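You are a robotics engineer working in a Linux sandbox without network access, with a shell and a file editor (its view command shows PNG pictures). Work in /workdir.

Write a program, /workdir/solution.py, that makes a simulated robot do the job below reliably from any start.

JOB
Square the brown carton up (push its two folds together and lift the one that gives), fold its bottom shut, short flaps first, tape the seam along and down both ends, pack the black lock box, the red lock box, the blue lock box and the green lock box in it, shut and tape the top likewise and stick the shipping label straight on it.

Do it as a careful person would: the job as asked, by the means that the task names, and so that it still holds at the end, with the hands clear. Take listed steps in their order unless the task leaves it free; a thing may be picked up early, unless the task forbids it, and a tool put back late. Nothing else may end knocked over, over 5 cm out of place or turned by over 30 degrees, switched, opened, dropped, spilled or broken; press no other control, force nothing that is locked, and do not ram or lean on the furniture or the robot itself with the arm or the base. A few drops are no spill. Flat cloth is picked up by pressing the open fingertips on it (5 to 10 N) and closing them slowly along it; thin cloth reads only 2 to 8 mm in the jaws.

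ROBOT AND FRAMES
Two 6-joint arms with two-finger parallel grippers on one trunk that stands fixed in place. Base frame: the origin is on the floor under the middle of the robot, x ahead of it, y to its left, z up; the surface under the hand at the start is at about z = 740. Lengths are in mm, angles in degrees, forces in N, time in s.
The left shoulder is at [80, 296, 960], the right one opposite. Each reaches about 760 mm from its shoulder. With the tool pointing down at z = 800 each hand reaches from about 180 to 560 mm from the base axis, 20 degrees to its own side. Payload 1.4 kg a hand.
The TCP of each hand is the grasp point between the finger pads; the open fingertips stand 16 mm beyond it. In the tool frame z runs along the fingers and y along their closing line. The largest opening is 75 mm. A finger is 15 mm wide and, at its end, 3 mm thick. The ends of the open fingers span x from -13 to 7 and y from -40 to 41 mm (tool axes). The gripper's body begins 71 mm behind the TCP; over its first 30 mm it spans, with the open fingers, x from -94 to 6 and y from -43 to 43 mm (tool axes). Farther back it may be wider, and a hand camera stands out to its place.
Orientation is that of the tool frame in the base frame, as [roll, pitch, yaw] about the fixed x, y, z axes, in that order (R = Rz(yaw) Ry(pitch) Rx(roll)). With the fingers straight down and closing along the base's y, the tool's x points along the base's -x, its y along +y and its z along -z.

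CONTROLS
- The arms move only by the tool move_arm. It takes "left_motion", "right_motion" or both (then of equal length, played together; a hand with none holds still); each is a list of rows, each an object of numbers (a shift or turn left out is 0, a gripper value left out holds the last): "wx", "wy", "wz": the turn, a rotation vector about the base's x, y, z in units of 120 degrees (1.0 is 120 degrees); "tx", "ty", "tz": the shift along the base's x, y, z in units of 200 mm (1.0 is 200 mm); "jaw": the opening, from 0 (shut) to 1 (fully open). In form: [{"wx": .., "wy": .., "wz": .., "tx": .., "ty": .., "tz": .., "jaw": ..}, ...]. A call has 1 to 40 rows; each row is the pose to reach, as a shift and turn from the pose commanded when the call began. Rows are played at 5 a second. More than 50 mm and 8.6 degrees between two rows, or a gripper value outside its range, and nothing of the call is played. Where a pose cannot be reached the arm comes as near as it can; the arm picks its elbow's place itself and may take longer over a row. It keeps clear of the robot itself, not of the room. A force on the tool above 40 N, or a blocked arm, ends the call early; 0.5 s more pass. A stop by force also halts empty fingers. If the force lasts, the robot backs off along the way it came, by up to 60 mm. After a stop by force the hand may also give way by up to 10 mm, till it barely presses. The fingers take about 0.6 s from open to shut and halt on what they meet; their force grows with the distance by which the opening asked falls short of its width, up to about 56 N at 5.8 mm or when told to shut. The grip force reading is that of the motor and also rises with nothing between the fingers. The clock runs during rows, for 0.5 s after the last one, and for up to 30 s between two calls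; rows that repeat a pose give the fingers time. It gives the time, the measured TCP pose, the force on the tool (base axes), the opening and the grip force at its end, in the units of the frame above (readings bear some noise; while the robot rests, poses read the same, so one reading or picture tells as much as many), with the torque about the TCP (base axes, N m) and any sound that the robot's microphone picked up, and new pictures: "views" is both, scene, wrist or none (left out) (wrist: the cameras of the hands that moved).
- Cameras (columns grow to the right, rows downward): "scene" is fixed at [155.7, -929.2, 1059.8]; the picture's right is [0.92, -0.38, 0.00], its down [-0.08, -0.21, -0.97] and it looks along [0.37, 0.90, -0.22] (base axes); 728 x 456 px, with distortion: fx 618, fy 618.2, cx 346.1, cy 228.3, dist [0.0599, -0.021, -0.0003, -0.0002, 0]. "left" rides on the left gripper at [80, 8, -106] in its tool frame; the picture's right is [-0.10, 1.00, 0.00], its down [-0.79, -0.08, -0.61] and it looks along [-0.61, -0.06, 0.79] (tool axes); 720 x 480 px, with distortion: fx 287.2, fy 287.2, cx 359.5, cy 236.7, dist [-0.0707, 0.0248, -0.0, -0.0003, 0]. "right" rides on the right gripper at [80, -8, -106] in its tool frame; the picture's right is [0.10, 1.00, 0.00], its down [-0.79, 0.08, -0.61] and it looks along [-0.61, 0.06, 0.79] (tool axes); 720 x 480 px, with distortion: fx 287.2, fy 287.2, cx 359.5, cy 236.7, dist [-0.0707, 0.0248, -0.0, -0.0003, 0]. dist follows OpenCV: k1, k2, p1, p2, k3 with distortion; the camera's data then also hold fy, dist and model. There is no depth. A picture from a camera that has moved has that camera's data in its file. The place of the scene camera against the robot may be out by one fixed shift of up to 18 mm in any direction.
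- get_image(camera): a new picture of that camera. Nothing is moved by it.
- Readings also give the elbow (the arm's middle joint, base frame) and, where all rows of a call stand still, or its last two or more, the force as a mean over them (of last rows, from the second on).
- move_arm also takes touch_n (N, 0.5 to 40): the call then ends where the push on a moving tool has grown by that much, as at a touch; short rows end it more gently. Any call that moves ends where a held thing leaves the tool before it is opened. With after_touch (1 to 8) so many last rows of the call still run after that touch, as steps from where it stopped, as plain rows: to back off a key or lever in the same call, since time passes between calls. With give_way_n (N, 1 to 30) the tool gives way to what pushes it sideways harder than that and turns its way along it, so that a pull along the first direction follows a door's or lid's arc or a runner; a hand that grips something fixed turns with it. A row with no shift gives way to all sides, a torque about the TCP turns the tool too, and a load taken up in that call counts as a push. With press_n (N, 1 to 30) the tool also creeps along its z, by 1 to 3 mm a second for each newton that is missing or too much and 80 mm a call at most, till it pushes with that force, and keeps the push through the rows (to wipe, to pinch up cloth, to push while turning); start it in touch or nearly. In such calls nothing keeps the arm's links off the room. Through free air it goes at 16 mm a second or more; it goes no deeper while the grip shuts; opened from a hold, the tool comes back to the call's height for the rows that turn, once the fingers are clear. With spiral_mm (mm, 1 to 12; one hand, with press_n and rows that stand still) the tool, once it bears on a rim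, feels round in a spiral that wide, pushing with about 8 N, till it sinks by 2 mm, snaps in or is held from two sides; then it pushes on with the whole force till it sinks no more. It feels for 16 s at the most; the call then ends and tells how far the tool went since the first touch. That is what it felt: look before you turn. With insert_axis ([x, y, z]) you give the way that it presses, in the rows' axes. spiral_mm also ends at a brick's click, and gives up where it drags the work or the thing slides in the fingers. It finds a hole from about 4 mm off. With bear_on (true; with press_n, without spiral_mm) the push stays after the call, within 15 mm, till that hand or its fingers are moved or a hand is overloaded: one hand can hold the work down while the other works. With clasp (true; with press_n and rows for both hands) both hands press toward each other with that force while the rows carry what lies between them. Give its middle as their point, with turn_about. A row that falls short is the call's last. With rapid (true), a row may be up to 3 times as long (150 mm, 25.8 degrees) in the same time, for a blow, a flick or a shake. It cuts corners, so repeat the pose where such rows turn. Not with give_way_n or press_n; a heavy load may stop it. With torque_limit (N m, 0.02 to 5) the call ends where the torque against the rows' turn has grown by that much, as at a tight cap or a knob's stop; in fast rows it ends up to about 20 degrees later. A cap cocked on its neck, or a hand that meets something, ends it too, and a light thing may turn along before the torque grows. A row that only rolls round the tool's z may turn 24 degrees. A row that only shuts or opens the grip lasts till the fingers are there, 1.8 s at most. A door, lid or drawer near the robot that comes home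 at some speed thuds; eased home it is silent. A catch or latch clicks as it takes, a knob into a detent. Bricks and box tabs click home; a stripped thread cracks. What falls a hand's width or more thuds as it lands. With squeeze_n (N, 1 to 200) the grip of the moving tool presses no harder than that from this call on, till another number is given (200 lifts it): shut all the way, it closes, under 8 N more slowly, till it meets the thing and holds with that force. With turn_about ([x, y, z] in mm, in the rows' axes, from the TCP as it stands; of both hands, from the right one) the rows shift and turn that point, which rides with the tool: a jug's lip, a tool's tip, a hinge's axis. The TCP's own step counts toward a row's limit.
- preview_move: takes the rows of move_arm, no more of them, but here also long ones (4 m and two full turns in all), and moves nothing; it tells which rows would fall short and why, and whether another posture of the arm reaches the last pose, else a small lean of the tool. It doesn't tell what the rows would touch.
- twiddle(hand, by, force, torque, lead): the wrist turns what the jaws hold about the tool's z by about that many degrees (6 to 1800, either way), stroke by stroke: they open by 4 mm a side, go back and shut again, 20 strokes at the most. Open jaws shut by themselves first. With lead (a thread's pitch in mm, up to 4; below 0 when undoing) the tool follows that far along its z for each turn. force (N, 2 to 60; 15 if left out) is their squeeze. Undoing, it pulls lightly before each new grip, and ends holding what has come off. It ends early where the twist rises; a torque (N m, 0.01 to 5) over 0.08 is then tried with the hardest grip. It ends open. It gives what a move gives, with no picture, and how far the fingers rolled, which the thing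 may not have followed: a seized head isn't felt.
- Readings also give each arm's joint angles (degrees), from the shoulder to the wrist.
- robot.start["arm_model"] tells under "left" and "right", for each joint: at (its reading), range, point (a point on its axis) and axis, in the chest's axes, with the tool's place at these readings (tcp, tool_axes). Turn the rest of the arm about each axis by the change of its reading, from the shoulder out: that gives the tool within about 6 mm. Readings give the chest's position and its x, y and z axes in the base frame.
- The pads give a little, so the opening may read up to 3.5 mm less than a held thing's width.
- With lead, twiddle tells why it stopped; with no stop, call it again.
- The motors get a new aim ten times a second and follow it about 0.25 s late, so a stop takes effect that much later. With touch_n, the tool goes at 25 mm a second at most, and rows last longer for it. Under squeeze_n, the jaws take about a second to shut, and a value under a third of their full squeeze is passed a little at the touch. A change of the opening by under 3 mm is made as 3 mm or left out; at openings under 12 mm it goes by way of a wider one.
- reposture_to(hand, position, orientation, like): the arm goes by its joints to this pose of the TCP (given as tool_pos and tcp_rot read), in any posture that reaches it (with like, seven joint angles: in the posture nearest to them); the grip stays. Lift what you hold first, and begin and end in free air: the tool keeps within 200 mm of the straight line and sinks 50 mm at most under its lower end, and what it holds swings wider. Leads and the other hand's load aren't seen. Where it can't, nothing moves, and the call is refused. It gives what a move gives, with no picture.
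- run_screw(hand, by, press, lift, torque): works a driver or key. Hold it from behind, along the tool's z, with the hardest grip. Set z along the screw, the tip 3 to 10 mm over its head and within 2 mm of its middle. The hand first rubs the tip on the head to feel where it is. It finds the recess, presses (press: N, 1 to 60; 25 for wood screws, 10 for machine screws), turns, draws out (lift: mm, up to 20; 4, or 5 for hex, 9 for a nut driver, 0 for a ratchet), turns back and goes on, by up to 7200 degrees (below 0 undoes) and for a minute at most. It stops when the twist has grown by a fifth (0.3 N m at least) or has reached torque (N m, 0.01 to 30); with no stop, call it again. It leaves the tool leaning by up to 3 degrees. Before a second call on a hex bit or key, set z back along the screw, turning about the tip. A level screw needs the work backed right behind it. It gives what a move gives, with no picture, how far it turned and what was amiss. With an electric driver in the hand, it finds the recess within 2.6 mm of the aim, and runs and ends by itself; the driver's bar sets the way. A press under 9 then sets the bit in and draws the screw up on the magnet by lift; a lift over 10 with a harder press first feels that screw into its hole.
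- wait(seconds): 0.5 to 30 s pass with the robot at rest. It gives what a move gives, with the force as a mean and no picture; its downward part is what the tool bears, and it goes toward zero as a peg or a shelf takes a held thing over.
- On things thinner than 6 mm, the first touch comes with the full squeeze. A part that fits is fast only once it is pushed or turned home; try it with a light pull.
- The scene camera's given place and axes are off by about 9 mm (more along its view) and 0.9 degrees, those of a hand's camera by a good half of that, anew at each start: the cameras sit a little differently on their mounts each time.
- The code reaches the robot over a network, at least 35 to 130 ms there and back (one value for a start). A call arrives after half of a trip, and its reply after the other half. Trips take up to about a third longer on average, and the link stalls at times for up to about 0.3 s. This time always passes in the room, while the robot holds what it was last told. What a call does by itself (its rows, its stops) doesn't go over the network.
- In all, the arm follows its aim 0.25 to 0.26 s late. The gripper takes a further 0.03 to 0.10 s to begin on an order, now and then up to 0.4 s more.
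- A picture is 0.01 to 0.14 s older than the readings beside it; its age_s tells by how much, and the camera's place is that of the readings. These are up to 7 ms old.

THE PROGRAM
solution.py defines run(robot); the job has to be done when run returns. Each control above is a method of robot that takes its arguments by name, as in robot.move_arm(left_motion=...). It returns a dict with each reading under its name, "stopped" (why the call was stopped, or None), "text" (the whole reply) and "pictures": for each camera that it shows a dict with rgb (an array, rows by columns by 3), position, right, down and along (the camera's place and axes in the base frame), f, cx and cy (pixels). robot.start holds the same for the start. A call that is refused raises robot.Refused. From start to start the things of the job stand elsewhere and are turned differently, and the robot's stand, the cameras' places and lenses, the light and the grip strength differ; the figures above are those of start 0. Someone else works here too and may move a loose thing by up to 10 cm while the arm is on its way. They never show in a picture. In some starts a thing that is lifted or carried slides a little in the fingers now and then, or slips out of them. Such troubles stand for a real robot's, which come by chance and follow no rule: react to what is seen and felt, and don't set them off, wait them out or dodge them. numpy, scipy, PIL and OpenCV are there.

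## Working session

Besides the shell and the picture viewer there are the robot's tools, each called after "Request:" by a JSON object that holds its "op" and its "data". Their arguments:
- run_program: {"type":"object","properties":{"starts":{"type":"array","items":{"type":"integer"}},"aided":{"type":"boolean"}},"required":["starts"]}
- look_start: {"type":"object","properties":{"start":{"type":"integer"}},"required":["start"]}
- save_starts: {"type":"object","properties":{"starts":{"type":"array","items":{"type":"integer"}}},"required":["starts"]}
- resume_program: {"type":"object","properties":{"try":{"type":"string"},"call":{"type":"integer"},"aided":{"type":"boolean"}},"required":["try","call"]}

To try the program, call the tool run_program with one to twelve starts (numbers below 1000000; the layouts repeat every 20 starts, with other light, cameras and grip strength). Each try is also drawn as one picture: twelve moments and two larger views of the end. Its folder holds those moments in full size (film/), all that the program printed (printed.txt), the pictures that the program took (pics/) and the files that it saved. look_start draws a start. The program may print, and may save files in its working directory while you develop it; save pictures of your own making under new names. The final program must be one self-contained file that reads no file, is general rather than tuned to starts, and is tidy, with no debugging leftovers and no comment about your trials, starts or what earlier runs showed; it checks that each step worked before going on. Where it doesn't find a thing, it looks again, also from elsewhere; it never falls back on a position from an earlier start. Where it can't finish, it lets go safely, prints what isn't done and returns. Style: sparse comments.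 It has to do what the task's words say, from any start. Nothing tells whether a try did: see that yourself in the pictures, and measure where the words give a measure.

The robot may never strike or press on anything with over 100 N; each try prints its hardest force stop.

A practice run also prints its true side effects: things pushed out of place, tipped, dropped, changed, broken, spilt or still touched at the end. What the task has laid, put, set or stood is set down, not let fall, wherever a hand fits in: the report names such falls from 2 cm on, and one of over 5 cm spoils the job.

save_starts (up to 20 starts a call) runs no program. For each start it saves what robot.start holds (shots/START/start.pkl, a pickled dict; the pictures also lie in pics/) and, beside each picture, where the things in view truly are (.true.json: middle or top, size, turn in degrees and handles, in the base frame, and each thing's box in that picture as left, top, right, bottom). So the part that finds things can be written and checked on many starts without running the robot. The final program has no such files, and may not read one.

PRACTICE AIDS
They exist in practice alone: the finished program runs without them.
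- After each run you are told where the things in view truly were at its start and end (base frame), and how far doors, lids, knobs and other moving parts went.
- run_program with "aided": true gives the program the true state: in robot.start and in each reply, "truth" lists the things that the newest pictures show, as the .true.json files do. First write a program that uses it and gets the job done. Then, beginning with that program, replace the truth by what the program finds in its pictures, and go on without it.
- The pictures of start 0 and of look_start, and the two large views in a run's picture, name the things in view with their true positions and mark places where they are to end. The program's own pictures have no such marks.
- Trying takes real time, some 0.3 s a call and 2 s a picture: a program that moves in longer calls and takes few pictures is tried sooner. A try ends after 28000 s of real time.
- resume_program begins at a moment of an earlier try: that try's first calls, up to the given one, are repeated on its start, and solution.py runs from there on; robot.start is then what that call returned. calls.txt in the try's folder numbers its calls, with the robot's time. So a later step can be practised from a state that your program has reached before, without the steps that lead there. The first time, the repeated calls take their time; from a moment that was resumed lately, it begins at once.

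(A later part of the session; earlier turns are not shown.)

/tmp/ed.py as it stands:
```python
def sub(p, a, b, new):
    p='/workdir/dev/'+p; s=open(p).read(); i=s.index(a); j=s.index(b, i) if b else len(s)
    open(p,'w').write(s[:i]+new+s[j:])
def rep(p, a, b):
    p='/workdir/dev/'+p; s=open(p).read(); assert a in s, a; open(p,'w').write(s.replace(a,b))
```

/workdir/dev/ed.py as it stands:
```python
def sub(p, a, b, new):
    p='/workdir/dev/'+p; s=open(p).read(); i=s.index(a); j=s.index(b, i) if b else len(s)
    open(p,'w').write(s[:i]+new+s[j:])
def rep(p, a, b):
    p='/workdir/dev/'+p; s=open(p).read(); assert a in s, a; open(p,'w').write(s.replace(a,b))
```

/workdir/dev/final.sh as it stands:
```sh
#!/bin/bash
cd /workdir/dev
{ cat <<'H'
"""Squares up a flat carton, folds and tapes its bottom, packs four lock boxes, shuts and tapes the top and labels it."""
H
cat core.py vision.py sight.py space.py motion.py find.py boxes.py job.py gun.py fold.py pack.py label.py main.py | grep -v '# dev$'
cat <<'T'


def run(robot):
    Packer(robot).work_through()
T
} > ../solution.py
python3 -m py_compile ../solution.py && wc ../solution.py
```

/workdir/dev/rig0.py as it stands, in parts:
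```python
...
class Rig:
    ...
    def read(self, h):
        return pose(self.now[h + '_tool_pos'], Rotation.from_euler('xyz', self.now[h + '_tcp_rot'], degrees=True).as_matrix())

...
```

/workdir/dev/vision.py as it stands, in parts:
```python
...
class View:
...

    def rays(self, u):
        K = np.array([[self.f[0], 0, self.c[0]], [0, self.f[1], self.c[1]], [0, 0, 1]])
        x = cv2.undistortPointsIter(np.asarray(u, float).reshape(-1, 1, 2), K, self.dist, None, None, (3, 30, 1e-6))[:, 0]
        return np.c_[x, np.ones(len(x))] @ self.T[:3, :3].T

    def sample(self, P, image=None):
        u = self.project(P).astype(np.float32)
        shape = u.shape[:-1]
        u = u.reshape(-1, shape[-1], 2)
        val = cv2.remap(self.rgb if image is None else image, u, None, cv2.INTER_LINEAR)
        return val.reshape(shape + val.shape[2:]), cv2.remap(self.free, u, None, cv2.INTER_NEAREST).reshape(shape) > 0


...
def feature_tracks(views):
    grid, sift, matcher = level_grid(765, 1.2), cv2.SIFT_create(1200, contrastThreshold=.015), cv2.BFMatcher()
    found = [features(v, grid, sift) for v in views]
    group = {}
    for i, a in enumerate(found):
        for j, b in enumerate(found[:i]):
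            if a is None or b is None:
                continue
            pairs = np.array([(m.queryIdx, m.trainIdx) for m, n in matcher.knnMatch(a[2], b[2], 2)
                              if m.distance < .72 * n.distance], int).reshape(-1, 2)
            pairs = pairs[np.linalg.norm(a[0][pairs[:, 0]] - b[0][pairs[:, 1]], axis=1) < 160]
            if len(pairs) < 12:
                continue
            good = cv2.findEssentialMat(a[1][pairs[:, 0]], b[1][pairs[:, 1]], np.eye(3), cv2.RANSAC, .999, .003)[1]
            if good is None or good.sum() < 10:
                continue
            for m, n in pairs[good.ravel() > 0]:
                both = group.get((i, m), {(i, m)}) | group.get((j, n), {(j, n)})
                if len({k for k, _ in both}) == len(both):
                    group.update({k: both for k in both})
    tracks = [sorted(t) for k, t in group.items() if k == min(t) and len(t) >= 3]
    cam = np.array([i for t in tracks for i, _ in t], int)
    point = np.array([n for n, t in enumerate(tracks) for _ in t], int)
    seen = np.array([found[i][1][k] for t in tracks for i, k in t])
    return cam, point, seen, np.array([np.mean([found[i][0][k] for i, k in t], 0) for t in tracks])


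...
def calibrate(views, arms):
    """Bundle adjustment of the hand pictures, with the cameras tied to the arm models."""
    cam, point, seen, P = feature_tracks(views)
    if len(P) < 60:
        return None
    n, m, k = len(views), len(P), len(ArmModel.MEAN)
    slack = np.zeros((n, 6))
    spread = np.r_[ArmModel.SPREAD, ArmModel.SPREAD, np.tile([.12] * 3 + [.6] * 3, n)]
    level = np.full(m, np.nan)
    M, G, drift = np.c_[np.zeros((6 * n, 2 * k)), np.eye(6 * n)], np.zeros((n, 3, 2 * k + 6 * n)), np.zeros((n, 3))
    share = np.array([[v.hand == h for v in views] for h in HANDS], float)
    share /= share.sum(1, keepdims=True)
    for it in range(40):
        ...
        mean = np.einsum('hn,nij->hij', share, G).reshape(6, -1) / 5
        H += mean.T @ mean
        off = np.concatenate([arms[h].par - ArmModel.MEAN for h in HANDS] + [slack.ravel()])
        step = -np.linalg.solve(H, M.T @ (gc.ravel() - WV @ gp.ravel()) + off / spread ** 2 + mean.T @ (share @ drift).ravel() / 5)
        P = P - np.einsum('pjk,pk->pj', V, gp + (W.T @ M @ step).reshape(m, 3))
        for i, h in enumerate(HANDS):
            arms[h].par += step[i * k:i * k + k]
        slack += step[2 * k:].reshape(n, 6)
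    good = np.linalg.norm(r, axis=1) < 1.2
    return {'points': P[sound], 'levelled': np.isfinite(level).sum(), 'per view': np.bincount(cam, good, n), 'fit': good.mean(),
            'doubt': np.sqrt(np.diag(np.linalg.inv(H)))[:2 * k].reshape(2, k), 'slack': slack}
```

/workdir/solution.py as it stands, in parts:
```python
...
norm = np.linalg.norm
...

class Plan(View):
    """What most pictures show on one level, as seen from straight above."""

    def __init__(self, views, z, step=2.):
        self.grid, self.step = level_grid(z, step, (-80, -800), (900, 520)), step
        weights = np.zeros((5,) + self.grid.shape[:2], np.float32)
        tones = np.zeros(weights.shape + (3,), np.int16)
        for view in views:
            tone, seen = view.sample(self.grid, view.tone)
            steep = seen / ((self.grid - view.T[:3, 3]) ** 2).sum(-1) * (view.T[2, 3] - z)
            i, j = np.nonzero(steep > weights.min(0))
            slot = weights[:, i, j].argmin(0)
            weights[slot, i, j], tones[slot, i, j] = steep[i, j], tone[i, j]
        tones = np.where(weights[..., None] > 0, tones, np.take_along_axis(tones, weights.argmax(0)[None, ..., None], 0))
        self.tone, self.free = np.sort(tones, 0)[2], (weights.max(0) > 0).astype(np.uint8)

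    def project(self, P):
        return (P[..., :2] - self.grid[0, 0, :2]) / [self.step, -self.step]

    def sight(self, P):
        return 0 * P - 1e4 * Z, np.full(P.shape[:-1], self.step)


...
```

```bash
cd /workdir/dev; cat pack.py label.py
```

```text
SLOTS = ((False, 1), (False, -1), (True, 1), (True, -1))


class PackJob(FoldJob):
    def inside(self, x, y, z, tilt, yaw):
        """A box in the carton, by its middle and that middle's height over the floor."""
        x, y, z, tilt, yaw = np.broadcast_arrays(x, y, z + FLOOR - TALL / 2 - self.below, tilt, yaw)
        return self.carton @ pose(np.stack([x, y, z], -1), turn(-Y, tilt) @ turn(Z, yaw)) @ pose(-18 * Z)

    def in_carton(self, B):
        return apply(inv(self.carton), apply(B, 18 * Z))

    def slot_ways(self, slot, grips):
        """For each grip, the best way of lowering a box into a corner of the carton: score, grip, the box's way and the least gap on it."""
        (far, end), arm = slot, self.right
        x, y, tilt, way_round, layer = (a[:, None] for a in combinations(
            [22, 28, 34] if far else [-18, -12, -6], [54] if end > 0 else np.arange(-60, -46, 3), [10, 15, 20] if far else [-4, 0, 4], [90, -90], [0, 37]))
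        share, heights = np.array([0, .35, .75, 1, 1]), np.array([195, 145, 100, 62, 21]) + layer * np.array([0, 0, 0, .4, 1])
        B = self.inside(x * share, y * (.6 + .4 * share), heights + np.abs(tilt) / 2, 15 + (tilt - 15) * np.minimum(1.6 * share, 1), way_round)
        walls = [b for name, b in self.blocks.items() if name.startswith(('carton wall', 'carton flap', *self.packed))]
        loose = self.box_gap(B, walls).min(1)
        usable = (layer[:, 0] > 0) == (loose[layer[:, 0] == 0].max() < -3)
        others = tuple(name for name in self.blocks if not name.startswith(('carton wall', 'carton flap', 'leaflet', *self.packed)))
        found = []
        for grip in grips:
            room = arm.room(B @ grip).min(1)
            i = np.flatnonzero((room > 1) & usable)
            if len(i):
                with arm.supposing(held=NOTHING):
                    gap = self.clearance('right', B[i] @ grip, others, 63, True).min(1)
                score = np.minimum(gap, 7) + np.minimum(loose[i], 7) + np.minimum(room[i], 8) / 2 - np.abs(tilt[i, 0]) / 10 - x[i, 0] * (not far) / 8
                k = score.argmax()
                found.append((score[k], grip, B[i[k]], min(gap[k], loose[i[k]])))
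                self.info = np.array([gap[k], loose[i[k]], room[i[k]], x[i[k], 0], y[i[k], 0], tilt[i[k], 0], way_round[i[k], 0], layer[i[k], 0]])  # dev
        if not found:
            raise Failed('no way into the carton')
        return sorted(found, key=lambda f: -f[0])

    def draw_near(self, colour):
        """The shut fingers draw a box to the near wall."""
        x, y, z = self.in_carton(self.boxes[colour])
        tilt, lean, off, way_round = (a[:, None] for a in combinations([0, 4, 8, 12], np.arange(0, 25, 4), np.arange(-20, 21, 5), [90, -90]))
        tips = np.stack(np.broadcast_arrays([x + 20, x + 42, x + 42, -16, -6, -6], (y + off) * [.6, 1, 1, 1, 1, .6], z + np.array([150, 40, 6, 6, 40, 150])), -1)
        ways = self.carton @ tip_at(tips, turn(-Y, np.maximum(tilt, [8, 0, 0, 0, 0, 0])) @ turn(Z, way_round) @ turn(-Y, lean) @ axes(-Z, x=X))
        gap = self.clearance('right', ways, ('carton inside', colour), 0, True).min(1)
        aside = np.maximum(np.abs(off - way_round / 15) - 8, 0)[:, 0]
        i = np.argmax(np.where(self.right.room(ways).min(1) > 1, np.minimum(gap, 6) - aside / 2, -99))
        print('draw', gap[i], [a[i, 0] for a in (tilt, lean, off, way_round)])  # dev
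        if not self.arrive({'right': ways[i, 0]}, self.find_carton, jaw={'right': 0}):
            return
        self.go(right=ways[i, 1:3], speed=90, hold=1)
        if norm(self.right.lag) < 12:
            self.go(right=ways[i, 3], speed=35, push={'right': -self.carton[:3, 0]}, hold=2)
            self.state('drawn', apply(inv(self.carton), self.right.tip), self.right.exerted())  # dev
            self.go(right=ways[i, 4:], speed=110, push={'right': 0 * Z})
            self.put_box(colour, self.inside(-45, y, 18, 0, 90))
        else:
            self.go(right=ways[i, 1::-1], speed=110)

    def look_inside(self):
        """Finds the carton and the boxes on its floor anew."""
        self.find_carton()
        K, unseen = self.carton, list(self.packed)
        panels = [(K @ flap_pose(side, 0), K @ flap_pose(side, angle), (LONG if side % 180 == 0 else WIDE) / 2) for side, angle in self.flaps.items()]
        for look in ((250, 85, 0), (260, 75, 50), (260, 75, -50)):
            for view in self.watch(apply(K, -10 * Z), ('right',), *look) if unseen else ():
                view.hide(pose(), [np.r_[apply(W, [[0, -a, -TALL], [0, a, -TALL]]), apply(F, [[0, -a, FLAP], [0, a, FLAP]])]
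                                   for W, F, a in panels if apply(inv(W), view.T[:3, 3])[0] > 0], 3)
                for colour in list(unseen):
                    others = [self.boxes[c][:2, 3] for c in self.packed if c != colour]
                    right = lambda p: all(norm(p[:2] - q) > 48 for q in others) and (np.abs(self.in_carton(place(p))[:2]) < [55, 85]).all()
                    p = PACKED_TOP.spot([view], placing(self.boxes[colour]), (.75, 100), 60, np.arange(-45, 46, 7.5), right)
                    print('   inside', self.count, colour, [(round(f[1], 2), round(f[2])) for f in PACKED_TOP.fits])  # dev
                    if p is not None:
                        self.put_box(colour, place(p, TABLE + FLOOR))
                        unseen.remove(colour)
        self.show_packed()  # dev
        print('unseen', unseen)  # dev

    def pack_box(self, colour, slot):
        lean, offset = combinations([16, 20, 24], [-28, -20, -12, -4, 4])
        for attempt in range(8):
            self.set_up()
            options = [(o[0] - abs(apply(o[1], TIP)[0]) / 30, o[1]) for o in self.slot_ways(slot, box_grip(lean, offset, 0, 16))]
            score, grips = map(np.array, zip(*sorted((o for o in options if o[0] > max(o[0] for o in options) - 1.5), key=lambda o: -o[0])))
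            both = (pose(R=turn(Z, [0, 180.]))[:, None] @ grips).reshape(-1, 4, 4)
            found = self.right_holds(colour, self.boxes[colour] @ both, np.tile(score, 2), 10)
            if not found:
                if not self.move_box(colour, self.free_places(colour, [block(self.carton, *outline(self.below)[[0, -1]])], grips[0])):
                    break
                continue
            twin, i = divmod(found[0][1], len(grips))
            self.put_box(colour, self.boxes[colour] @ pose(R=turn(Z, 180. * twin)))
            self.park('left')
            if self.take_box('right', colour, grips[i]):
                if self.enter(slot, -2 - 3 * attempt):
                    return
                self.set_box('right', self.boxes[colour])
        raise Failed(f'the {colour} box cannot be packed')

    def enter(self, slot, least):
        """Lowers the box in the hand into the carton. False where there is no way in as it sits in the fingers."""
        for attempt in range(5):
            score, grip, way, gap = self.slot_ways(slot, [self.grip])[0]
            print('slot', self.carrying, round(score, 1), self.info, apply(grip, TIP), rotvec(grip[:3, :3] @ axes(-Z, x=X).T))  # dev
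            if gap < least:
                return False
            there = self.arrive({'right': way[0] @ grip}, self.find_carton)
            self.check_box('right')
            if there and near(grip, self.grip, 3, 3):
                way = way @ self.grip
                self.go(right=way[1:4], speed=70, spin=25)
                if norm(self.right.lag) < 12:
                    self.leave_box(way)
                    return True
                self.go(right=way[2::-1], speed=70, spin=25)
                self.inspect_carton()
        return False

    def leave_box(self, way):
        colour = self.carrying
        self.go(right=way[4], speed=40, hold=1)
        self.show_box('right', colour)  # dev
        B = self.right.now @ inv(self.grip)
        self.release('right', 63)
        self.put_box(colour, place([*apply(B, 18 * Z)[:2], bearing(B[:3, 0])], TABLE + FLOOR))
        self.packed.append(colour)
        self.go(right=way[3::-1], speed=110)

    def seek_box(self, colour):
        """Finds a box that has left the fingers, on the table or in the carton."""
        with suppress(Failed):
            self.find_box(colour)
        if self.taped and (np.abs(self.in_carton(self.boxes[colour])[:2]) < [WIDE / 2, LONG / 2]).all():
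            self.packed.append(colour)
            self.look_inside()

    def pack(self):
        for colour, (far, end) in zip(COLOURS, SLOTS):
            if colour not in self.packed:
                self.pack_box(colour, (far, end))
                if far:
                    self.look_inside()
            for attempt in range(3):
                if not far and len(self.packed) < 3 and -36 < self.in_carton(self.boxes[colour])[0] < 20:
                    self.draw_near(colour)
                    self.look_inside()


LABEL_BAR, LABEL_FREE = -28., 99.
LABEL_BALLS = np.array([[x, y, z, 14] for x in (-26, 0, 26) for y, z in ((12, 0), (38, -3), (62, -8), (85, -15), (70, -35))])


def tab(F, y, z, pitch):
    """The label's held end over the frame F, pointing down by pitch."""
    y, z, pitch = np.broadcast_arrays(y, z, np.asarray(pitch, float))
    return F @ pose(np.stack([0 * y, y, z], -1), turn(-X, pitch))


class LabelJob(PackJob):
    labelled = False

    def find_label(self, views=()):
        F = self.label
        spot = lambda views: LABEL_TOP.spot(views, placing(F), (.8, 200), turns=np.arange(-60, 61, 7.5))
        self.put_label(place(self.find('label', apply(F, 75 * Z), spot, views, ('left',), 260.)))
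        return near(F, self.label, 6, 3)

    def label_place(self):
        return self.carton @ pose([-32, 0, TALL / 2 + 2], turn(Z, 180))

    def plan_label(self):
        """The left hand's grip on the label's free end, and its way in and up again."""
        pitch, swing, up = (a[:, None] for a in combinations(np.arange(0, 41, 5), np.arange(-50, 51, 10), [1, -1]))
        grips = tip_at(0 * Z, turn(Z, swing) @ np.array([axes(Y, y=s * Z) for s in up[:, 0]])[:, None])
        pinch = tab(self.label @ pose(75 * Z), LABEL_BAR, 0, pitch) @ pose((57 - LABEL_FREE - LABEL_BAR) * Y) @ grips
        peel = tab(self.label @ pose(75 * Z), [-37, -22, -7, -7], [11, 44, 76, 125], pitch + (30 - pitch) * [.3, 1, 1, 1]) @ grips
        ways = np.concatenate([shifted(pinch @ pose(-50 * Z), -pitch[..., None] / 4 * Z), shifted(pinch, -pitch[..., None] / 4 * Z), pinch, peel], 1)
        stick = tab(self.label_place(), [-10, -32], [120, 8], 30) @ grips
        ease = np.minimum(self.left.room(stick).min(1), 10) * 2 - pitch[:, 0] / 4 - np.abs(swing[:, 0]) / 8 - 20
        found = self.ranked('left', ways, ('label', 'table', *COLOURS), 40, ease, most=6)
        if not found:
            raise Failed('the label is out of reach')
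        i = found[0][1]
        print('label', found[0][0], pitch[i, 0], swing[i, 0], up[i, 0])  # dev
        return grips[i, 0], ways[i]

    def take_label(self):
        """Pinches the end that stands out from the feeder and peels the label off."""
        arm = self.left
        self.park('right')
        self.find_label()
        self.grip, way = self.plan_label()
        self.travel(left=way[0], jaw={'left': 40})
        self.go(left=way[1], speed=50, hold=1)
        self.go(left=way[2], rows=5, jaw={'left': 0}, hold=4)
        self.go(left=way[3:], speed=30, hold=1, views='wrist')
        self.show_label()  # dev
        arm.hold(self.grip, LABEL_BALLS)
        self.carrying = 'label'
        del self.blocks['label']

    def check_label(self):
        """Looks from above how the label sits in the fingers. False where it sits otherwise than was thought."""
        F = self.left.now @ inv(self.grip)

        def spot(views):
            with self.left.supposing(held=NOTHING):
                views = self.seen()
            slips = [[x, y, 0, 0, 0, yaw] for x in (0, -8, 8) for y in (0, -10) for yaw in (0, -8, 8, -16, 16)]
            seen, share, length = HELD_LABEL.carried(views, F, [6, 6, 2, 4, 1.5, 10], slips)
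            print('   in hand label', placing(inv(F) @ seen), round(share, 2), round(length))  # dev
            return place(placing(inv(F) @ seen) * [1, 0, 1], 0) if share > .7 and length > 180 else None

        slip = self.find('label', apply(F, 50 * Y), spot, (), ('right',), 230.)
        self.grip = inv(slip) @ self.grip
        self.left.hold(self.grip, LABEL_BALLS)
        return near(slip, pose(), 10, 4)

    def plan_dabs(self, G, left):
        """How the right hand stands to press the label down, its fingers spread across it."""
        lean, side, way_round = combinations(np.arange(-10, 51, 10), [-8, -4, 0, 4, 8], [90, -90])
        R = G[:3, :3] @ turn(-X, lean) @ turn(Y, side) @ turn(Z, way_round) @ DOWN
        ways = tip_at(apply(G, [[0, 50, 40], [0, 50, 0], [0, 20, 0], [0, -54, 0], [0, -54, 20]]), R[:, None])
        found = self.ranked('right', ways, 'carton', 60, -np.abs(side) - np.abs(lean - 15) / 10)
        if not found:
            raise Failed('the label cannot be pressed on')
        with self.left.supposing(held=NOTHING):
            score, i = max((score + min(self.arm_gap(left, ways[i, 2], (0, 60)), 15), i) for score, i in found)
        print('dabs', score, lean[i], side[i], way_round[i])  # dev
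        return R[i]

    def dab(self, G, R, places, stay=False):
        for y in places:
            T = tip_at(apply(G, y * Y), R)
            self.go(right=shifted(T, 8 * Z), speed=70)
            self.go(right=T, rows=4, push={'right': -7 * Z}, hold=1)
            if not (stay and y == places[-1]):
                self.go(right=shifted(T, 8 * Z), rows=2, push={'right': 0 * Z})

    def stick_label(self):
        """The label's far end lands first and is pressed on; the left hand slips out, and the rest is pressed on."""
        for attempt in range(4):
            self.travel(left=tab(self.label_place(), -10, 90, 30) @ self.grip, hold=1)
            self.show_label()  # dev
            if self.check_label() & self.find_carton(self.seen(), ('right',)):
                break
        G = self.label_place()
        way = tab(G, [-10, -10, -21, -27, -30, -32], [80, 61, 45, 30, 18, 10], 30) @ self.grip
        R = self.plan_dabs(G, way[-1])
        self.go(left=way[0], speed=50, hold=1)
        self.go(left=way[1:], speed=25, hold=1)
        self.show_label()  # dev
        self.left.held = NOTHING
        self.travel(right=tip_at(apply(G, [0, 50, 40]), R), jaw={'right': 44})
        self.dab(G, R, (50, 35, 20), True)
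        self.go(left=shifted(way[-1], 4 * Z), jaw={'left': 10}, hold=3)
        self.go(left=shifted(way[-1], 4 * Z - 45 * G[:3, 1]), speed=25)
        self.left.drop()
        self.carrying, self.labelled = None, True
        self.go(left=self.above('left', 50) @ pose(-40 * Z), right=shifted(self.right.goal, 8 * Z), push={'right': 0 * Z})
        self.dab(G, R, (7, -6, -19, -32, -45))
        self.go(right=self.above('right', 50))

    def smooth_label(self):
        """Looks where the label lies and presses it on all over."""
        self.park('left')
        G = self.label_place()
        spot = lambda views: STUCK_LABEL.spot(views, placing(G), (.7, 150), 40, np.arange(-15, 16, 5))
        L = place(self.find('label', G[:3, 3], spot, (), ('right',), 230.), G[2, 3])
        print('   stuck', placing(inv(G) @ L), [(round(f[1], 2), round(f[2])) for f in STUCK_LABEL.fits])  # dev
        self.show_label()  # dev
        R = self.plan_dabs(L, self.left.goal)
        self.travel(right=tip_at(apply(L, [0, 50, 40]), R), jaw={'right': 56})
        self.dab(L, R, np.linspace(50, -50, 7))
        self.stay('right', jaw={'right': 14})
        self.dab(L, R, np.linspace(-50, 50, 8))
        self.go(right=self.above('right', 50), views='wrist')
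        self.show_label()  # dev
        if not near(G, L, 40, 8):
            print('The label is not straight.')

    def put_label_on(self):
        if not self.labelled:
            if self.carrying is None:
                self.set_up()
                self.take_label()
            self.stick_label()
        self.smooth_label()

    def put_label_back(self):
        way = tab(self.label @ pose(75 * Z), -42, [70, 3], 15) @ self.grip
        self.travel(left=way[0])
        self.go(left=way[1], speed=30)
        self.release('left', 10)
        self.go(left=way[1] @ pose(-50 * Z), speed=25)
```

```bash
cd /workdir/dev; grep -n "rays\|calibrate" rig.py lib.py | head; cat lib.py | head -60; sed -n 1,12p ../runs/093_start280/out.txt | cut -c1-200
```

```text
rig.py:128:        """Turn and shift from the true frame into the calibrated one, from the things as first found."""
import pickle, json, glob, sys, os
exec(open('/workdir/dev/core.py').read()); exec(open('/workdir/dev/vision.py').read()); exec(open('/workdir/dev/sight.py').read())
np.set_printoptions(precision=1, suppress=True, linewidth=200)
def arms_of(par):
    A={h:ArmModel(h) for h in HANDS}
    for h in HANDS: A[h].par=par[h]
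    return A
def load_views(f, arms=None):
    out=[]
    for d in pickle.load(open(f,'rb')):
        v=View.__new__(View); v.__dict__.update(d)
        if arms and v.hand: v.T=arms[v.hand].camera(v.read,v.told)
        out.append(v)
    return out
def truth0(s):
    T={}
    for c in ['scene','left','right']:
        for t in json.load(open(f'/workdir/shots/{s%20}/pics/000_{c}.true.json'))['things']: T[t['name']]=t
    return T
def mosaic(views,z,step=1.,lo=(50,-700),hi=(950,560)):
    G=level_grid(z,step,lo,hi); S=[v.sample(G) for v in views]
    I=np.array([np.where(m[...,None],a,np.nan) for a,m in S],np.float32)
    import warnings; warnings.simplefilter('ignore')
    return np.nan_to_num(np.nanmedian(I,0)).astype(np.uint8), G
exec(open('/workdir/dev/space.py').read()); exec(open('/workdir/dev/motion.py').read())
def shots(run):
    out={}
    for (n,h),d in pickle.load(open(f'/workdir/runs/{run}/shots.pkl','rb')).items():
        f=f'/workdir/runs/{run}/c{n:03d}_{h}.png'
        if not os.path.exists(f): continue
        v=View.__new__(View); v.__dict__.update(d)
        v.rgb=np.ascontiguousarray(cv2.imread(f)[...,::-1]); v.free=np.full(v.rgb.shape[:2],255,np.uint8)
        v.hide(v.read,finger_hulls(d['width']),7); v.free[355:]=0
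        out[n,h[0]]=v
    return out
def logs(run):
    return {l['n']:l for l in pickle.load(open(f'/workdir/runs/{run}/log2.pkl','rb'))}
def plane(v,T,xr,yr,step=.25,tick=10,label=''):
    x,y=np.meshgrid(np.arange(xr[0],xr[1],step),np.arange(yr[1],yr[0],-step))
    im=v.sample(apply(T,np.dstack([x,y,0*x])))[0][...,::-1].copy()
    o=im.copy()
    for a in range(int(np.ceil(xr[0]/tick))*tick,xr[1],tick):
        u=int((a-xr[0])/step); cv2.line(o,(u,0),(u,o.shape[0]),(255,255,0),1)
    for a in range(int(np.ceil(yr[0]/tick))*tick,yr[1],tick):
        u=int((yr[1]-a)/step); cv2.line(o,(0,u),(o.shape[1],u),(255,255,0),1)
    im=cv2.addWeighted(im,.8,o,.2,0)
    for a in range(int(np.ceil(xr[0]/tick/2))*tick*2,xr[1],tick*2): cv2.putText(im,str(a),(int((a-xr[0])/step)+1,10),0,.35,(0,255,255),1)
    for a in range(int(np.ceil(yr[0]/tick/2))*tick*2,yr[1],tick*2): cv2.putText(im,str(a),(0,int((yr[1]-a)/step)-1),0,.35,(0,255,255),1)
    cv2.putText(im,label,(30,im.shape[0]-6),0,.5,(0,255,255),1)
    return im
def sheet(ims,cols,out='/workdir/v/m.png'):
    H=max(i.shape[0] for i in ims); W=max(i.shape[1] for i in ims)
    M=np.zeros(((len(ims)+cols-1)//cols*H,cols*W,3),np.uint8)
    for k,i in enumerate(ims):
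        r,c=divmod(k,cols); M[r*H:r*H+i.shape[0],c*W:c*W+i.shape[1]]=i
    cv2.imwrite(out,M)
class NoRobot:
    start={'left_tool_pos':[317,236,955],'left_tcp_rot':[180,0,180],'right_tool_pos':[317,-99,961],'right_tcp_rot':[180,0,180]}
def model():
    b=Body(NoRobot)
resumed 0 0.0
STEP 0 looking the table over 0 0.0 0
gauge 0.77 [2.2 0.5] left over 3.1295925712736903
STEP 1 making room 17 83.1 27
work [ 425. -135.   39.] 100.0 55.61266998254075
STEP 2 squaring the carton up 17 83.1 27
square [418.6 -91.9 -18.4] [(15.575, 20)] [(15.0, 136)] 49.825
   flat fits [(array([421., -93., -18.]), 0.96, 1174, 11.0)]
  found 18 brown carton [421.1 -93.5 -18.5] [(0.96, 1174)] err [ 2.  -2.4  0.8] 
skim left 1.8 6.501268834509574
pin 4.5 1.8 2.9 [-114.7   38.9    4.7]
skim right 1.3 2.115290813427123
```

```bash
cd /workdir/dev; cat > /tmp/p2.py <<'E'
from ed import *
s=open('vision.py').read()
a=s.index("    def rays(self, u):"); b=s.index("    def sample(self, P")
s=s[:a]+s[b:]
a=s.index("    good = np.linalg.norm(r, axis=1) < 1.2\n"); b=s.index("\n\nclass Plan")
s=s[:a]+"    return True\n"+s[b:]
s=s.replace("""    if len(P) < 60:
        return None""","""    if len(P) < 60:
        return False""").replace("with the cameras tied to the arm models.","with the cameras tied to the arm models. False where they have too little in common.").replace("np.linalg.norm(","norm(")
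open('vision.py','w').write(s)
E
PYTHONPATH=. python3 /tmp/p2.py; grep -n "return True" -B4 -A5 vision.py; ./final.sh; mkdir -p bak094; cp {core,vision,sight,space,motion,find,boxes,job,gun,fold,pack,label,main,rig}.py ../solution.py bak094/
```

```text
  2717  18463 142652 ../solution.py
Traceback (most recent call last):
  File "/tmp/p2.py", line 5, in <module>
    a=s.index("    good = np.linalg.norm(r, axis=1) < 1.2\n"); b=s.index("\n\nclass Plan")
                                                                 ~~~~~~~^^^^^^^^^^^^^^^^^^
ValueError: substring not found
```

Request:
{"op": "run_program", "data": {"starts": [305,306,307,308,309,310,311,312,315,316,317,318]}}

```text
start 305: the program ran to its end; ended at 1232 s after 555 calls; force stops 0; side effects: none; picture: runs/094_start305/film.png
truly, at the start (base frame, mm): brown carton middle [379.0, -85.0, 742.0], turned -77.0 degrees; black lock box middle [487.0, 115.0, 758.0], turned 34.0 degrees; brown carton inside top [341.0, -94.0, 818.0], turned -77.0 degrees; red lock box middle [404.0, 296.0, 758.0], turned -128.0 degrees; blue lock box middle [698.0, 78.0, 758.0], turned -35.0 degrees; green lock box middle [550.0, 336.0, 758.0], turned -113.0 degrees; shipping label middle [682.0, 259.0, 815.0], turned -101.0 degrees; brown carton left bottom flap middle [294.0, -69.0, 748.0], turned to 0.0 degrees (shut 90.0, open 0.0); brown carton front bottom flap middle [297.0, -104.0, 742.0], turned to 0.0 degrees (shut 90.0, open 0.0); brown carton left wall middle [371.0, -51.0, 748.0], turned to 2.0 degrees (shut 90.0, open 0.0); brown carton left top flap middle [449.0, -33.0, 748.0], turned to 0.0 degrees (shut 90.0, open 0.0); brown carton front top flap middle [461.0, -67.0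, 742.0], turned to 0.0 degrees (shut 90.0, open 0.0); brown carton back bottom flap middle [331.0, -250.0, 751.0], turned to 0.0 degrees (shut 90.0, open 0.0); brown carton back wall middle [412.0, -231.0, 751.0], turned to 178.0 degrees (shut 90.0, open 0.0); brown carton right bottom flap middle [342.0, -283.0, 744.0], turned to -0.0 degrees (shut 90.0, open 0.0); brown carton right wall middle [420.0, -266.0, 744.0], turned to 2.0 degrees (shut 90.0, open 0.0)
truly, at the end (base frame, mm): brown carton middle [484.0, -89.0, 787.0], turned -52.0 degrees; shipping label middle [401.0, -158.0, 835.0], turned -140.0 degrees; brown carton back top flap middle [393.0, -160.0, 833.0], turned to 90.2 degrees (shut 90.0, open 0.0); brown carton back wall middle [363.0, -184.0, 787.0], turned to 90.1 degrees (shut 90.0, open 0.0); brown carton right top flap middle [469.0, -194.0, 829.0], turned to 89.9 degrees (shut 90.0, open 0.0); brown carton left top flap middle [378.0, -79.0, 829.0], turned to 89.9 degrees (shut 90.0, open 0.0); brown carton back bottom flap middle [393.0, -160.0, 742.0], turned to 90.0 degrees (shut 90.0, open 0.0); brown carton right wall middle [493.0, -224.0, 787.0], turned to 89.9 degrees (shut 90.0, open 0.0); brown carton front top flap middle [454.0, -112.0, 833.0], turned to 90.2 degrees (shut 90.0, open 0.0); brown carton left wall middle [354.0, -49.0, 787.0], turned to 89.9 degrees (shut 90.0, open 0.0); blue tape gun middle [567.0, -460.0, 769.0], turned 32.0 degrees
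truly, parts that move: brown carton left bottom flap turns from 90 (shut) to 0 (open) degrees: 0 at the start, 0 to 120.4 on the way, 89.7 at the end; brown carton front bottom flap turns from 90 (shut) to 0 (open) degrees: 0 at the start, -4.5 to 90.3 on the way, 90 at the end; brown carton left wall turns from 90 (shut) to 0 (open) degrees: 2 at the start, 2 to 134.6 on the way, 89.9 at the end; brown carton left top flap turns from 90 (shut) to 0 (open) degrees: 0 at the start, 0 to 119.4 on the way, 89.9 at the end; brown carton front top flap turns from 90 (shut) to 0 (open) degrees: 0 at the start, -16.4 to 90.3 on the way, 90.2 at the end; brown carton back bottom flap turns from 90 (shut) to 0 (open) degrees: 0 at the start, -14.9 to 90.3 on the way, 90 at the end; brown carton back wall turns from 90 (shut) to 0 (open) degrees: 178 at the start, 45.4 to 178 on the way, 90.1 at the end; brown carton right bottom flap turns from 90 (shut) to 0 (open) degrees: -0 at the start, -0 to 122.8 on the way, 89.7 at the end
Trouble with packing the boxes: stopped in row 6 (left hand): the held thing left the tool; the commanded pose is now the measured one
Trouble with packing the boxes: the carton has left the fingertips

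start 306: the program ran to its end; ended at 1055 s after 480 calls; force stops 0; side effects: none; picture: runs/094_start306/film.png
truly, at the start (base frame, mm): brown carton middle [355.0, -82.0, 742.0], turned -91.0 degrees; black lock box middle [356.0, 122.0, 758.0], turned -10.0 degrees; brown carton inside top [315.0, -81.0, 818.0], turned -91.0 degrees; red lock box middle [367.0, 276.0, 758.0], turned -13.0 degrees; blue lock box middle [634.0, -77.0, 758.0], turned 175.0 degrees; green lock box middle [525.0, 58.0, 758.0], turned -164.0 degrees; shipping label middle [636.0, 149.0, 815.0], turned -98.0 degrees; brown carton front bottom flap middle [271.0, -81.0, 742.0], turned to 0.0 degrees (shut 90.0, open 0.0); brown carton left bottom flap middle [276.0, -46.0, 748.0], turned to 0.0 degrees (shut 90.0, open 0.0); brown carton left wall middle [356.0, -47.0, 748.0], turned to 2.0 degrees (shut 90.0, open 0.0); brown carton back bottom flap middle [269.0, -231.0, 751.0], turned to 0.0 degrees (shut 90.0, open 0.0); brown carton back wall middle [353.0, -232.0, 751.0], turned to 178.0 degrees (shut 90.0, open 0.0); brown carton front top flap middle [439.0, -83.0, 742.0], turned to 0.0 degrees (shut 90.0, open 0.0); brown carton left top flap middle [435.0, -48.0, 748.0], turned to 0.0 degrees (shut 90.0, open 0.0); brown carton right bottom flap middle [272.0, -266.0, 744.0], turned to -0.0 degrees (shut 90.0, open 0.0); brown carton right wall middle [352.0, -267.0, 744.0], turned to 2.0 degrees (shut 90.0, open 0.0)
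truly, at the end (base frame, mm): brown carton middle [461.0, -92.0, 787.0], turned -50.0 degrees; shipping label middle [384.0, -169.0, 835.0], turned -140.0 degrees; brown carton back top flap middle [373.0, -167.0, 833.0], turned to 90.2 degrees (shut 90.0, open 0.0); brown carton back wall middle [344.0, -192.0, 787.0], turned to 90.4 degrees (shut 90.0, open 0.0); brown carton right top flap middle [450.0, -199.0, 829.0], turned to 89.9 degrees (shut 90.0, open 0.0); brown carton left top flap middle [356.0, -85.0, 829.0], turned to 89.9 degrees (shut 90.0, open 0.0); brown carton back bottom flap middle [373.0, -167.0, 742.0], turned to 90.0 degrees (shut 90.0, open 0.0); brown carton front top flap middle [432.0, -117.0, 833.0], turned to 90.2 degrees (shut 90.0, open 0.0); brown carton right wall middle [474.0, -228.0, 787.0], turned to 89.6 degrees (shut 90.0, open 0.0); brown carton left wall middle [331.0, -56.0, 787.0], turned to 89.6 degrees (shut 90.0, open 0.0); blue tape gun middle [459.0, -525.0, 769.0], turned 7.0 degrees
truly, parts that move: brown carton front bottom flap turns from 90 (shut) to 0 (open) degrees: 0 at the start, -1.8 to 90.3 on the way, 90 at the end; brown carton left bottom flap turns from 90 (shut) to 0 (open) degrees: 0 at the start, 0 to 120.4 on the way, 89.7 at the end; brown carton left wall turns from 90 (shut) to 0 (open) degrees: 2 at the start, 2 to 91.1 on the way, 89.6 at the end; brown carton back bottom flap turns from 90 (shut) to 0 (open) degrees: 0 at the start, -14.9 to 90.3 on the way, 90 at the end; brown carton back wall turns from 90 (shut) to 0 (open) degrees: 178 at the start, 45.4 to 178 on the way, 90.4 at the end; brown carton front top flap turns from 90 (shut) to 0 (open) degrees: 0 at the start, -14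 to 90.3 on the way, 90.2 at the end; brown carton left top flap turns from 90 (shut) to 0 (open) degrees: 0 at the start, 0 to 120.5 on the way, 89.9 at the end; brown carton right bottom flap turns from 90 (shut) to 0 (open) degrees: -0 at the start, -0 to 120.2 on the way, 89.7 at the end

start 307: the program ran to its end; ended at 1063 s after 485 calls; force stops 0; side effects: none; picture: runs/094_start307/film.png
truly, at the start (base frame, mm): brown carton middle [523.0, -95.0, 742.0], turned -87.0 degrees; black lock box middle [445.0, 103.0, 758.0], turned -2.0 degrees; brown carton inside top [483.0, -97.0, 818.0], turned -87.0 degrees; red lock box middle [380.0, 206.0, 758.0], turned 46.0 degrees; blue lock box middle [571.0, 100.0, 758.0], turned 88.0 degrees; green lock box middle [486.0, 235.0, 758.0], turned 84.0 degrees; shipping label middle [693.0, 87.0, 815.0], turned -74.0 degrees; brown carton left bottom flap middle [441.0, -64.0, 748.0], turned to 0.0 degrees (shut 90.0, open 0.0); brown carton front bottom flap middle [439.0, -100.0, 742.0], turned to 0.0 degrees (shut 90.0, open 0.0); brown carton back bottom flap middle [448.0, -249.0, 751.0], turned to 0.0 degrees (shut 90.0, open 0.0); brown carton left wall middle [520.0, -60.0, 748.0], turned to 2.0 degrees (shut 90.0, open 0.0); brown carton right bottom flap middle [454.0, -284.0, 744.0], turned to -0.0 degrees (shut 90.0, open 0.0); brown carton back wall middle [532.0, -244.0, 751.0], turned to 178.0 degrees (shut 90.0, open 0.0); brown carton left top flap middle [600.0, -55.0, 748.0], turned to 0.0 degrees (shut 90.0, open 0.0); brown carton right wall middle [534.0, -280.0, 744.0], turned to 2.0 degrees (shut 90.0, open 0.0); brown carton front top flap middle [606.0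, -90.0, 742.0], turned to 0.0 degrees (shut 90.0, open 0.0)
truly, at the end (base frame, mm): brown carton middle [493.0, -92.0, 787.0], turned -49.0 degrees; shipping label middle [418.0, -171.0, 835.0], turned -138.0 degrees; brown carton back top flap middle [405.0, -168.0, 833.0], turned to 90.2 degrees (shut 90.0, open 0.0); brown carton back wall middle [377.0, -193.0, 787.0], turned to 90.2 degrees (shut 90.0, open 0.0); brown carton right top flap middle [483.0, -198.0, 829.0], turned to 89.9 degrees (shut 90.0, open 0.0); brown carton left top flap middle [386.0, -87.0, 829.0], turned to 89.9 degrees (shut 90.0, open 0.0); brown carton back bottom flap middle [405.0, -168.0, 742.0], turned to 90.0 degrees (shut 90.0, open 0.0); brown carton front top flap middle [464.0, -117.0, 833.0], turned to 90.2 degrees (shut 90.0, open 0.0); brown carton right wall middle [508.0, -227.0, 787.0], turned to 89.8 degrees (shut 90.0, open 0.0); brown carton left wall middle [361.0, -58.0, 787.0], turned to 89.8 degrees (shut 90.0, open 0.0); blue tape gun middle [488.0, -500.0, 769.0], turned 7.0 degrees
truly, parts that move: brown carton left bottom flap turns from 90 (shut) to 0 (open) degrees: 0 at the start, 0 to 118.5 on the way, 89.7 at the end; brown carton front bottom flap turns from 90 (shut) to 0 (open) degrees: 0 at the start, -3 to 90.3 on the way, 90 at the end; brown carton back bottom flap turns from 90 (shut) to 0 (open) degrees: 0 at the start, -14.5 to 90.3 on the way, 90 at the end; brown carton left wall turns from 90 (shut) to 0 (open) degrees: 2 at the start, 2 to 134.6 on the way, 89.8 at the end; brown carton right bottom flap turns from 90 (shut) to 0 (open) degrees: -0 at the start, -0 to 121 on the way, 89.7 at the end; brown carton back wall turns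 from 90 (shut) to 0 (open) degrees: 178 at the start, 45.4 to 178 on the way, 90.2 at the end; brown carton left top flap turns from 90 (shut) to 0 (open) degrees: 0 at the start, 0 to 119.6 on the way, 89.9 at the end; brown carton right wall turns from 90 (shut) to 0 (open) degrees: 2 at the start, 2 to 134.6 on the way, 89.8 at the end

start 308: the program ran to its end; ended at 1186 s after 543 calls; force stops 0; side effects: none; picture: runs/094_start308/film.png
truly, at the start (base frame, mm): brown carton middle [354.0, -147.0, 742.0], turned -62.0 degrees; black lock box middle [311.0, 46.0, 758.0], turned -171.0 degrees; brown carton inside top [319.0, -166.0, 818.0], turned -62.0 degrees; red lock box middle [310.0, 198.0, 758.0], turned 73.0 degrees; blue lock box middle [492.0, 44.0, 758.0], turned -3.0 degrees; green lock box middle [535.0, 201.0, 758.0], turned 133.0 degrees; shipping label middle [624.0, 54.0, 815.0], turned -89.0 degrees; brown carton left bottom flap middle [267.0, -154.0, 748.0], turned to 0.0 degrees (shut 90.0, open 0.0); brown carton left wall middle [337.0, -116.0, 748.0], turned to 2.0 degrees (shut 90.0, open 0.0); brown carton front bottom flap middle [280.0, -187.0, 742.0], turned to 0.0 degrees (shut 90.0, open 0.0); brown carton left top flap middle [407.0, -78.0, 748.0], turned to 0.0 degrees (shut 90.0, open 0.0); brown carton front top flap middle [428.0, -107.0, 742.0], turned to 0.0 degrees (shut 90.0, open 0.0); brown carton back bottom flap middle [351.0, -319.0, 751.0], turned to 0.0 degrees (shut 90.0, open 0.0); brown carton back wall middle [425.0, -279.0, 751.0], turned to 178.0 degrees (shut 90.0, open 0.0); brown carton back top flap middle [499.0, -239.0, 751.0], turned to 0.0 degrees (shut 90.0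, open 0.0); brown carton right bottom flap middle [371.0, -348.0, 744.0], turned to -0.0 degrees (shut 90.0, open 0.0)
truly, at the end (base frame, mm): brown carton middle [468.0, -74.0, 787.0], turned -49.0 degrees; shipping label middle [389.0, -149.0, 835.0], turned -139.0 degrees; brown carton back top flap middle [381.0, -150.0, 833.0], turned to 90.2 degrees (shut 90.0, open 0.0); brown carton back wall middle [352.0, -175.0, 787.0], turned to 90.5 degrees (shut 90.0, open 0.0); brown carton right top flap middle [458.0, -180.0, 829.0], turned to 89.9 degrees (shut 90.0, open 0.0); brown carton left top flap middle [362.0, -68.0, 829.0], turned to 89.9 degrees (shut 90.0, open 0.0); brown carton right wall middle [483.0, -209.0, 787.0], turned to 89.5 degrees (shut 90.0, open 0.0); brown carton back bottom flap middle [381.0, -150.0, 742.0], turned to 90.0 degrees (shut 90.0, open 0.0); brown carton front top flap middle [439.0, -99.0, 833.0], turned to 90.2 degrees (shut 90.0, open 0.0); brown carton left wall middle [337.0, -40.0, 787.0], turned to 89.5 degrees (shut 90.0, open 0.0); blue tape gun middle [439.0, -548.0, 769.0], turned 4.0 degrees
truly, parts that move: brown carton left bottom flap turns from 90 (shut) to 0 (open) degrees: 0 at the start, 0 to 119 on the way, 89.7 at the end; brown carton left wall turns from 90 (shut) to 0 (open) degrees: 2 at the start, 2 to 134.4 on the way, 89.5 at the end; brown carton front bottom flap turns from 90 (shut) to 0 (open) degrees: 0 at the start, -0.1 to 90.3 on the way, 90 at the end; brown carton left top flap turns from 90 (shut) to 0 (open) degrees: 0 at the start, 0 to 117.4 on the way, 89.9 at the end; brown carton front top flap turns from 90 (shut) to 0 (open) degrees: 0 at the start, -13.4 to 90.3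 on the way, 90.2 at the end; brown carton back bottom flap turns from 90 (shut) to 0 (open) degrees: 0 at the start, -15.8 to 90.3 on the way, 90 at the end; brown carton back wall turns from 90 (shut) to 0 (open) degrees: 178 at the start, 45.6 to 178 on the way, 90.5 at the end; brown carton back top flap turns from 90 (shut) to 0 (open) degrees: 0 at the start, -1.1 to 90.3 on the way, 90.2 at the end

start 309: the program ran to its end; ended at 1248 s after 569 calls; force stops 0; side effects: none; picture: runs/094_start309/film.png
truly, at the start (base frame, mm): brown carton middle [350.0, -153.0, 742.0], turned -64.0 degrees; black lock box middle [356.0, 72.0, 758.0], turned -152.0 degrees; brown carton inside top [314.0, -170.0, 818.0], turned -64.0 degrees; red lock box middle [376.0, 255.0, 758.0], turned -93.0 degrees; blue lock box middle [488.0, 93.0, 758.0], turned 171.0 degrees; green lock box middle [542.0, 217.0, 758.0], turned 120.0 degrees; shipping label middle [675.0, 123.0, 815.0], turned -112.0 degrees; brown carton left bottom flap middle [263.0, -157.0, 748.0], turned to 0.0 degrees (shut 90.0, open 0.0); brown carton left wall middle [334.0, -121.0, 748.0], turned to 2.0 degrees (shut 90.0, open 0.0); brown carton front bottom flap middle [275.0, -190.0, 742.0], turned to 0.0 degrees (shut 90.0, open 0.0); brown carton left top flap middle [406.0, -86.0, 748.0], turned to 0.0 degrees (shut 90.0, open 0.0); brown carton front top flap middle [425.0, -116.0, 742.0], turned to 0.0 degrees (shut 90.0, open 0.0); brown carton back bottom flap middle [341.0, -324.0, 751.0], turned to 0.0 degrees (shut 90.0, open 0.0); brown carton back wall middle [416.0, -287.0, 751.0], turned to 178.0 degrees (shut 90.0, open 0.0); brown carton back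 top flap middle [491.0, -250.0, 751.0], turned to 0.0 degrees (shut 90.0, open 0.0); brown carton right bottom flap middle [360.0, -354.0, 744.0], turned to -0.0 degrees (shut 90.0, open 0.0)
truly, at the end (base frame, mm): brown carton middle [477.0, -96.0, 787.0], turned -50.0 degrees; shipping label middle [398.0, -177.0, 835.0], turned -139.0 degrees; brown carton back top flap middle [389.0, -171.0, 833.0], turned to 90.2 degrees (shut 90.0, open 0.0); brown carton back wall middle [360.0, -195.0, 787.0], turned to 90.3 degrees (shut 90.0, open 0.0); brown carton right top flap middle [466.0, -202.0, 829.0], turned to 89.9 degrees (shut 90.0, open 0.0); brown carton left top flap middle [371.0, -89.0, 829.0], turned to 89.9 degrees (shut 90.0, open 0.0); brown carton back bottom flap middle [389.0, -171.0, 742.0], turned to 90.0 degrees (shut 90.0, open 0.0); brown carton front top flap middle [448.0, -121.0, 833.0], turned to 90.2 degrees (shut 90.0, open 0.0); brown carton right wall middle [490.0, -231.0, 787.0], turned to 89.7 degrees (shut 90.0, open 0.0); brown carton left wall middle [346.0, -60.0, 787.0], turned to 89.7 degrees (shut 90.0, open 0.0); blue tape gun middle [512.0, -457.0, 769.0], turned 15.0 degrees
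truly, parts that move: brown carton left bottom flap turns from 90 (shut) to 0 (open) degrees: 0 at the start, 0 to 118.6 on the way, 89.7 at the end; brown carton left wall turns from 90 (shut) to 0 (open) degrees: 2 at the start, 2 to 91.1 on the way, 89.7 at the end; brown carton front bottom flap turns from 90 (shut) to 0 (open) degrees: 0 at the start, -4.6 to 90.3 on the way, 90 at the end; brown carton left top flap turns from 90 (shut) to 0 (open) degrees: 0 at the start, 0 to 117.9 on the way, 89.9 at the end; brown carton front top flap turns from 90 (shut) to 0 (open) degrees: 0 at the start, -15.6 to 90.3 on the way, 90.2 at the end; brown carton back bottom flap turns from 90 (shut) to 0 (open) degrees: 0 at the start, -15.7 to 90.3 on the way, 90 at the end; brown carton back wall turns from 90 (shut) to 0 (open) degrees: 178 at the start, 45.7 to 178 on the way, 90.3 at the end; brown carton back top flap turns from 90 (shut) to 0 (open) degrees: 0 at the start, -0.7 to 90.3 on the way, 90.2 at the end
Trouble with packing the boxes: stopped in row 4 (left hand): the held thing left the tool; the commanded pose is now the measured one
Trouble with packing the boxes: stopped in row 6 (left hand): the held thing left the tool; the commanded pose is now the measured one

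start 310: the program ran to its end; ended at 1021 s after 481 calls; force stops 0; side effects: none; picture: runs/094_start310/film.png
truly, at the start (base frame, mm): brown carton middle [430.0, -65.0, 742.0], turned -90.0 degrees; black lock box middle [611.0, 37.0, 758.0], turned 51.0 degrees; brown carton inside top [390.0, -65.0, 818.0], turned -90.0 degrees; red lock box middle [336.0, 319.0, 758.0], turned -31.0 degrees; blue lock box middle [466.0, 320.0, 758.0], turned 167.0 degrees; green lock box middle [428.0, 144.0, 758.0], turned 33.0 degrees; shipping label middle [625.0, 180.0, 815.0], turned -90.0 degrees; brown carton right bottom flap middle [350.0, -250.0, 744.0], turned to -0.0 degrees (shut 90.0, open 0.0); brown carton back bottom flap middle [346.0, -215.0, 751.0], turned to 0.0 degrees (shut 90.0, open 0.0); brown carton right wall middle [430.0, -250.0, 744.0], turned to 2.0 degrees (shut 90.0, open 0.0); blue tape gun middle [514.0, -446.0, 769.0], turned 10.0 degrees; brown carton back wall middle [430.0, -215.0, 751.0], turned to 178.0 degrees (shut 90.0, open 0.0); brown carton left bottom flap middle [350.0, -30.0, 748.0], turned to 0.0 degrees (shut 90.0, open 0.0); brown carton right top flap middle [510.0, -250.0, 744.0], turned to -0.0 degrees (shut 90.0, open 0.0); brown carton left wall middle [430.0, -30.0, 748.0], turned to 2.0 degrees (shut 90.0, open 0.0); brown carton back top flap middle [514.0, -215.0, 751.0], turned to 0.0 degrees (shut 90.0, open 0.0)
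truly, at the end (base frame, mm): brown carton middle [477.0, -93.0, 787.0], turned -50.0 degrees; shipping label middle [397.0, -171.0, 835.0], turned -140.0 degrees; brown carton back top flap middle [389.0, -168.0, 833.0], turned to 90.2 degrees (shut 90.0, open 0.0); brown carton back wall middle [359.0, -192.0, 787.0], turned to 90.3 degrees (shut 90.0, open 0.0); brown carton right top flap middle [465.0, -199.0, 829.0], turned to 89.9 degrees (shut 90.0, open 0.0); brown carton left top flap middle [371.0, -86.0, 829.0], turned to 89.9 degrees (shut 90.0, open 0.0); brown carton back bottom flap middle [389.0, -168.0, 742.0], turned to 90.0 degrees (shut 90.0, open 0.0); brown carton front top flap middle [448.0, -118.0, 833.0], turned to 90.2 degrees (shut 90.0, open 0.0); brown carton right wall middle [490.0, -229.0, 787.0], turned to 89.7 degrees (shut 90.0, open 0.0); brown carton left wall middle [347.0, -57.0, 787.0], turned to 89.7 degrees (shut 90.0, open 0.0); blue tape gun middle [513.0, -445.0, 769.0], turned 10.0 degrees
truly, parts that move: brown carton right bottom flap turns from 90 (shut) to 0 (open) degrees: -0 at the start, -0 to 120.7 on the way, 89.7 at the end; brown carton back bottom flap turns from 90 (shut) to 0 (open) degrees: 0 at the start, -14.8 to 90.3 on the way, 90 at the end; brown carton right wall turns from 90 (shut) to 0 (open) degrees: 2 at the start, 2 to 135 on the way, 89.7 at the end; brown carton back wall turns from 90 (shut) to 0 (open) degrees: 178 at the start, 45 to 178 on the way, 90.3 at the end; brown carton left bottom flap turns from 90 (shut) to 0 (open) degrees: 0 at the start, 0 to 121.9 on the way, 89.7 at the end; brown carton right top flap turns from 90 (shut) to 0 (open) degrees: -0 at the start, -0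 to 118.5 on the way, 89.9 at the end; brown carton left wall turns from 90 (shut) to 0 (open) degrees: 2 at the start, 2 to 135 on the way, 89.7 at the end; brown carton back top flap turns from 90 (shut) to 0 (open) degrees: 0 at the start, -0.7 to 90.3 on the way, 90.2 at the end

start 311: the program ran to its end; ended at 692 s after 268 calls; force stops 0; side effects: none; picture: runs/094_start311/film.png
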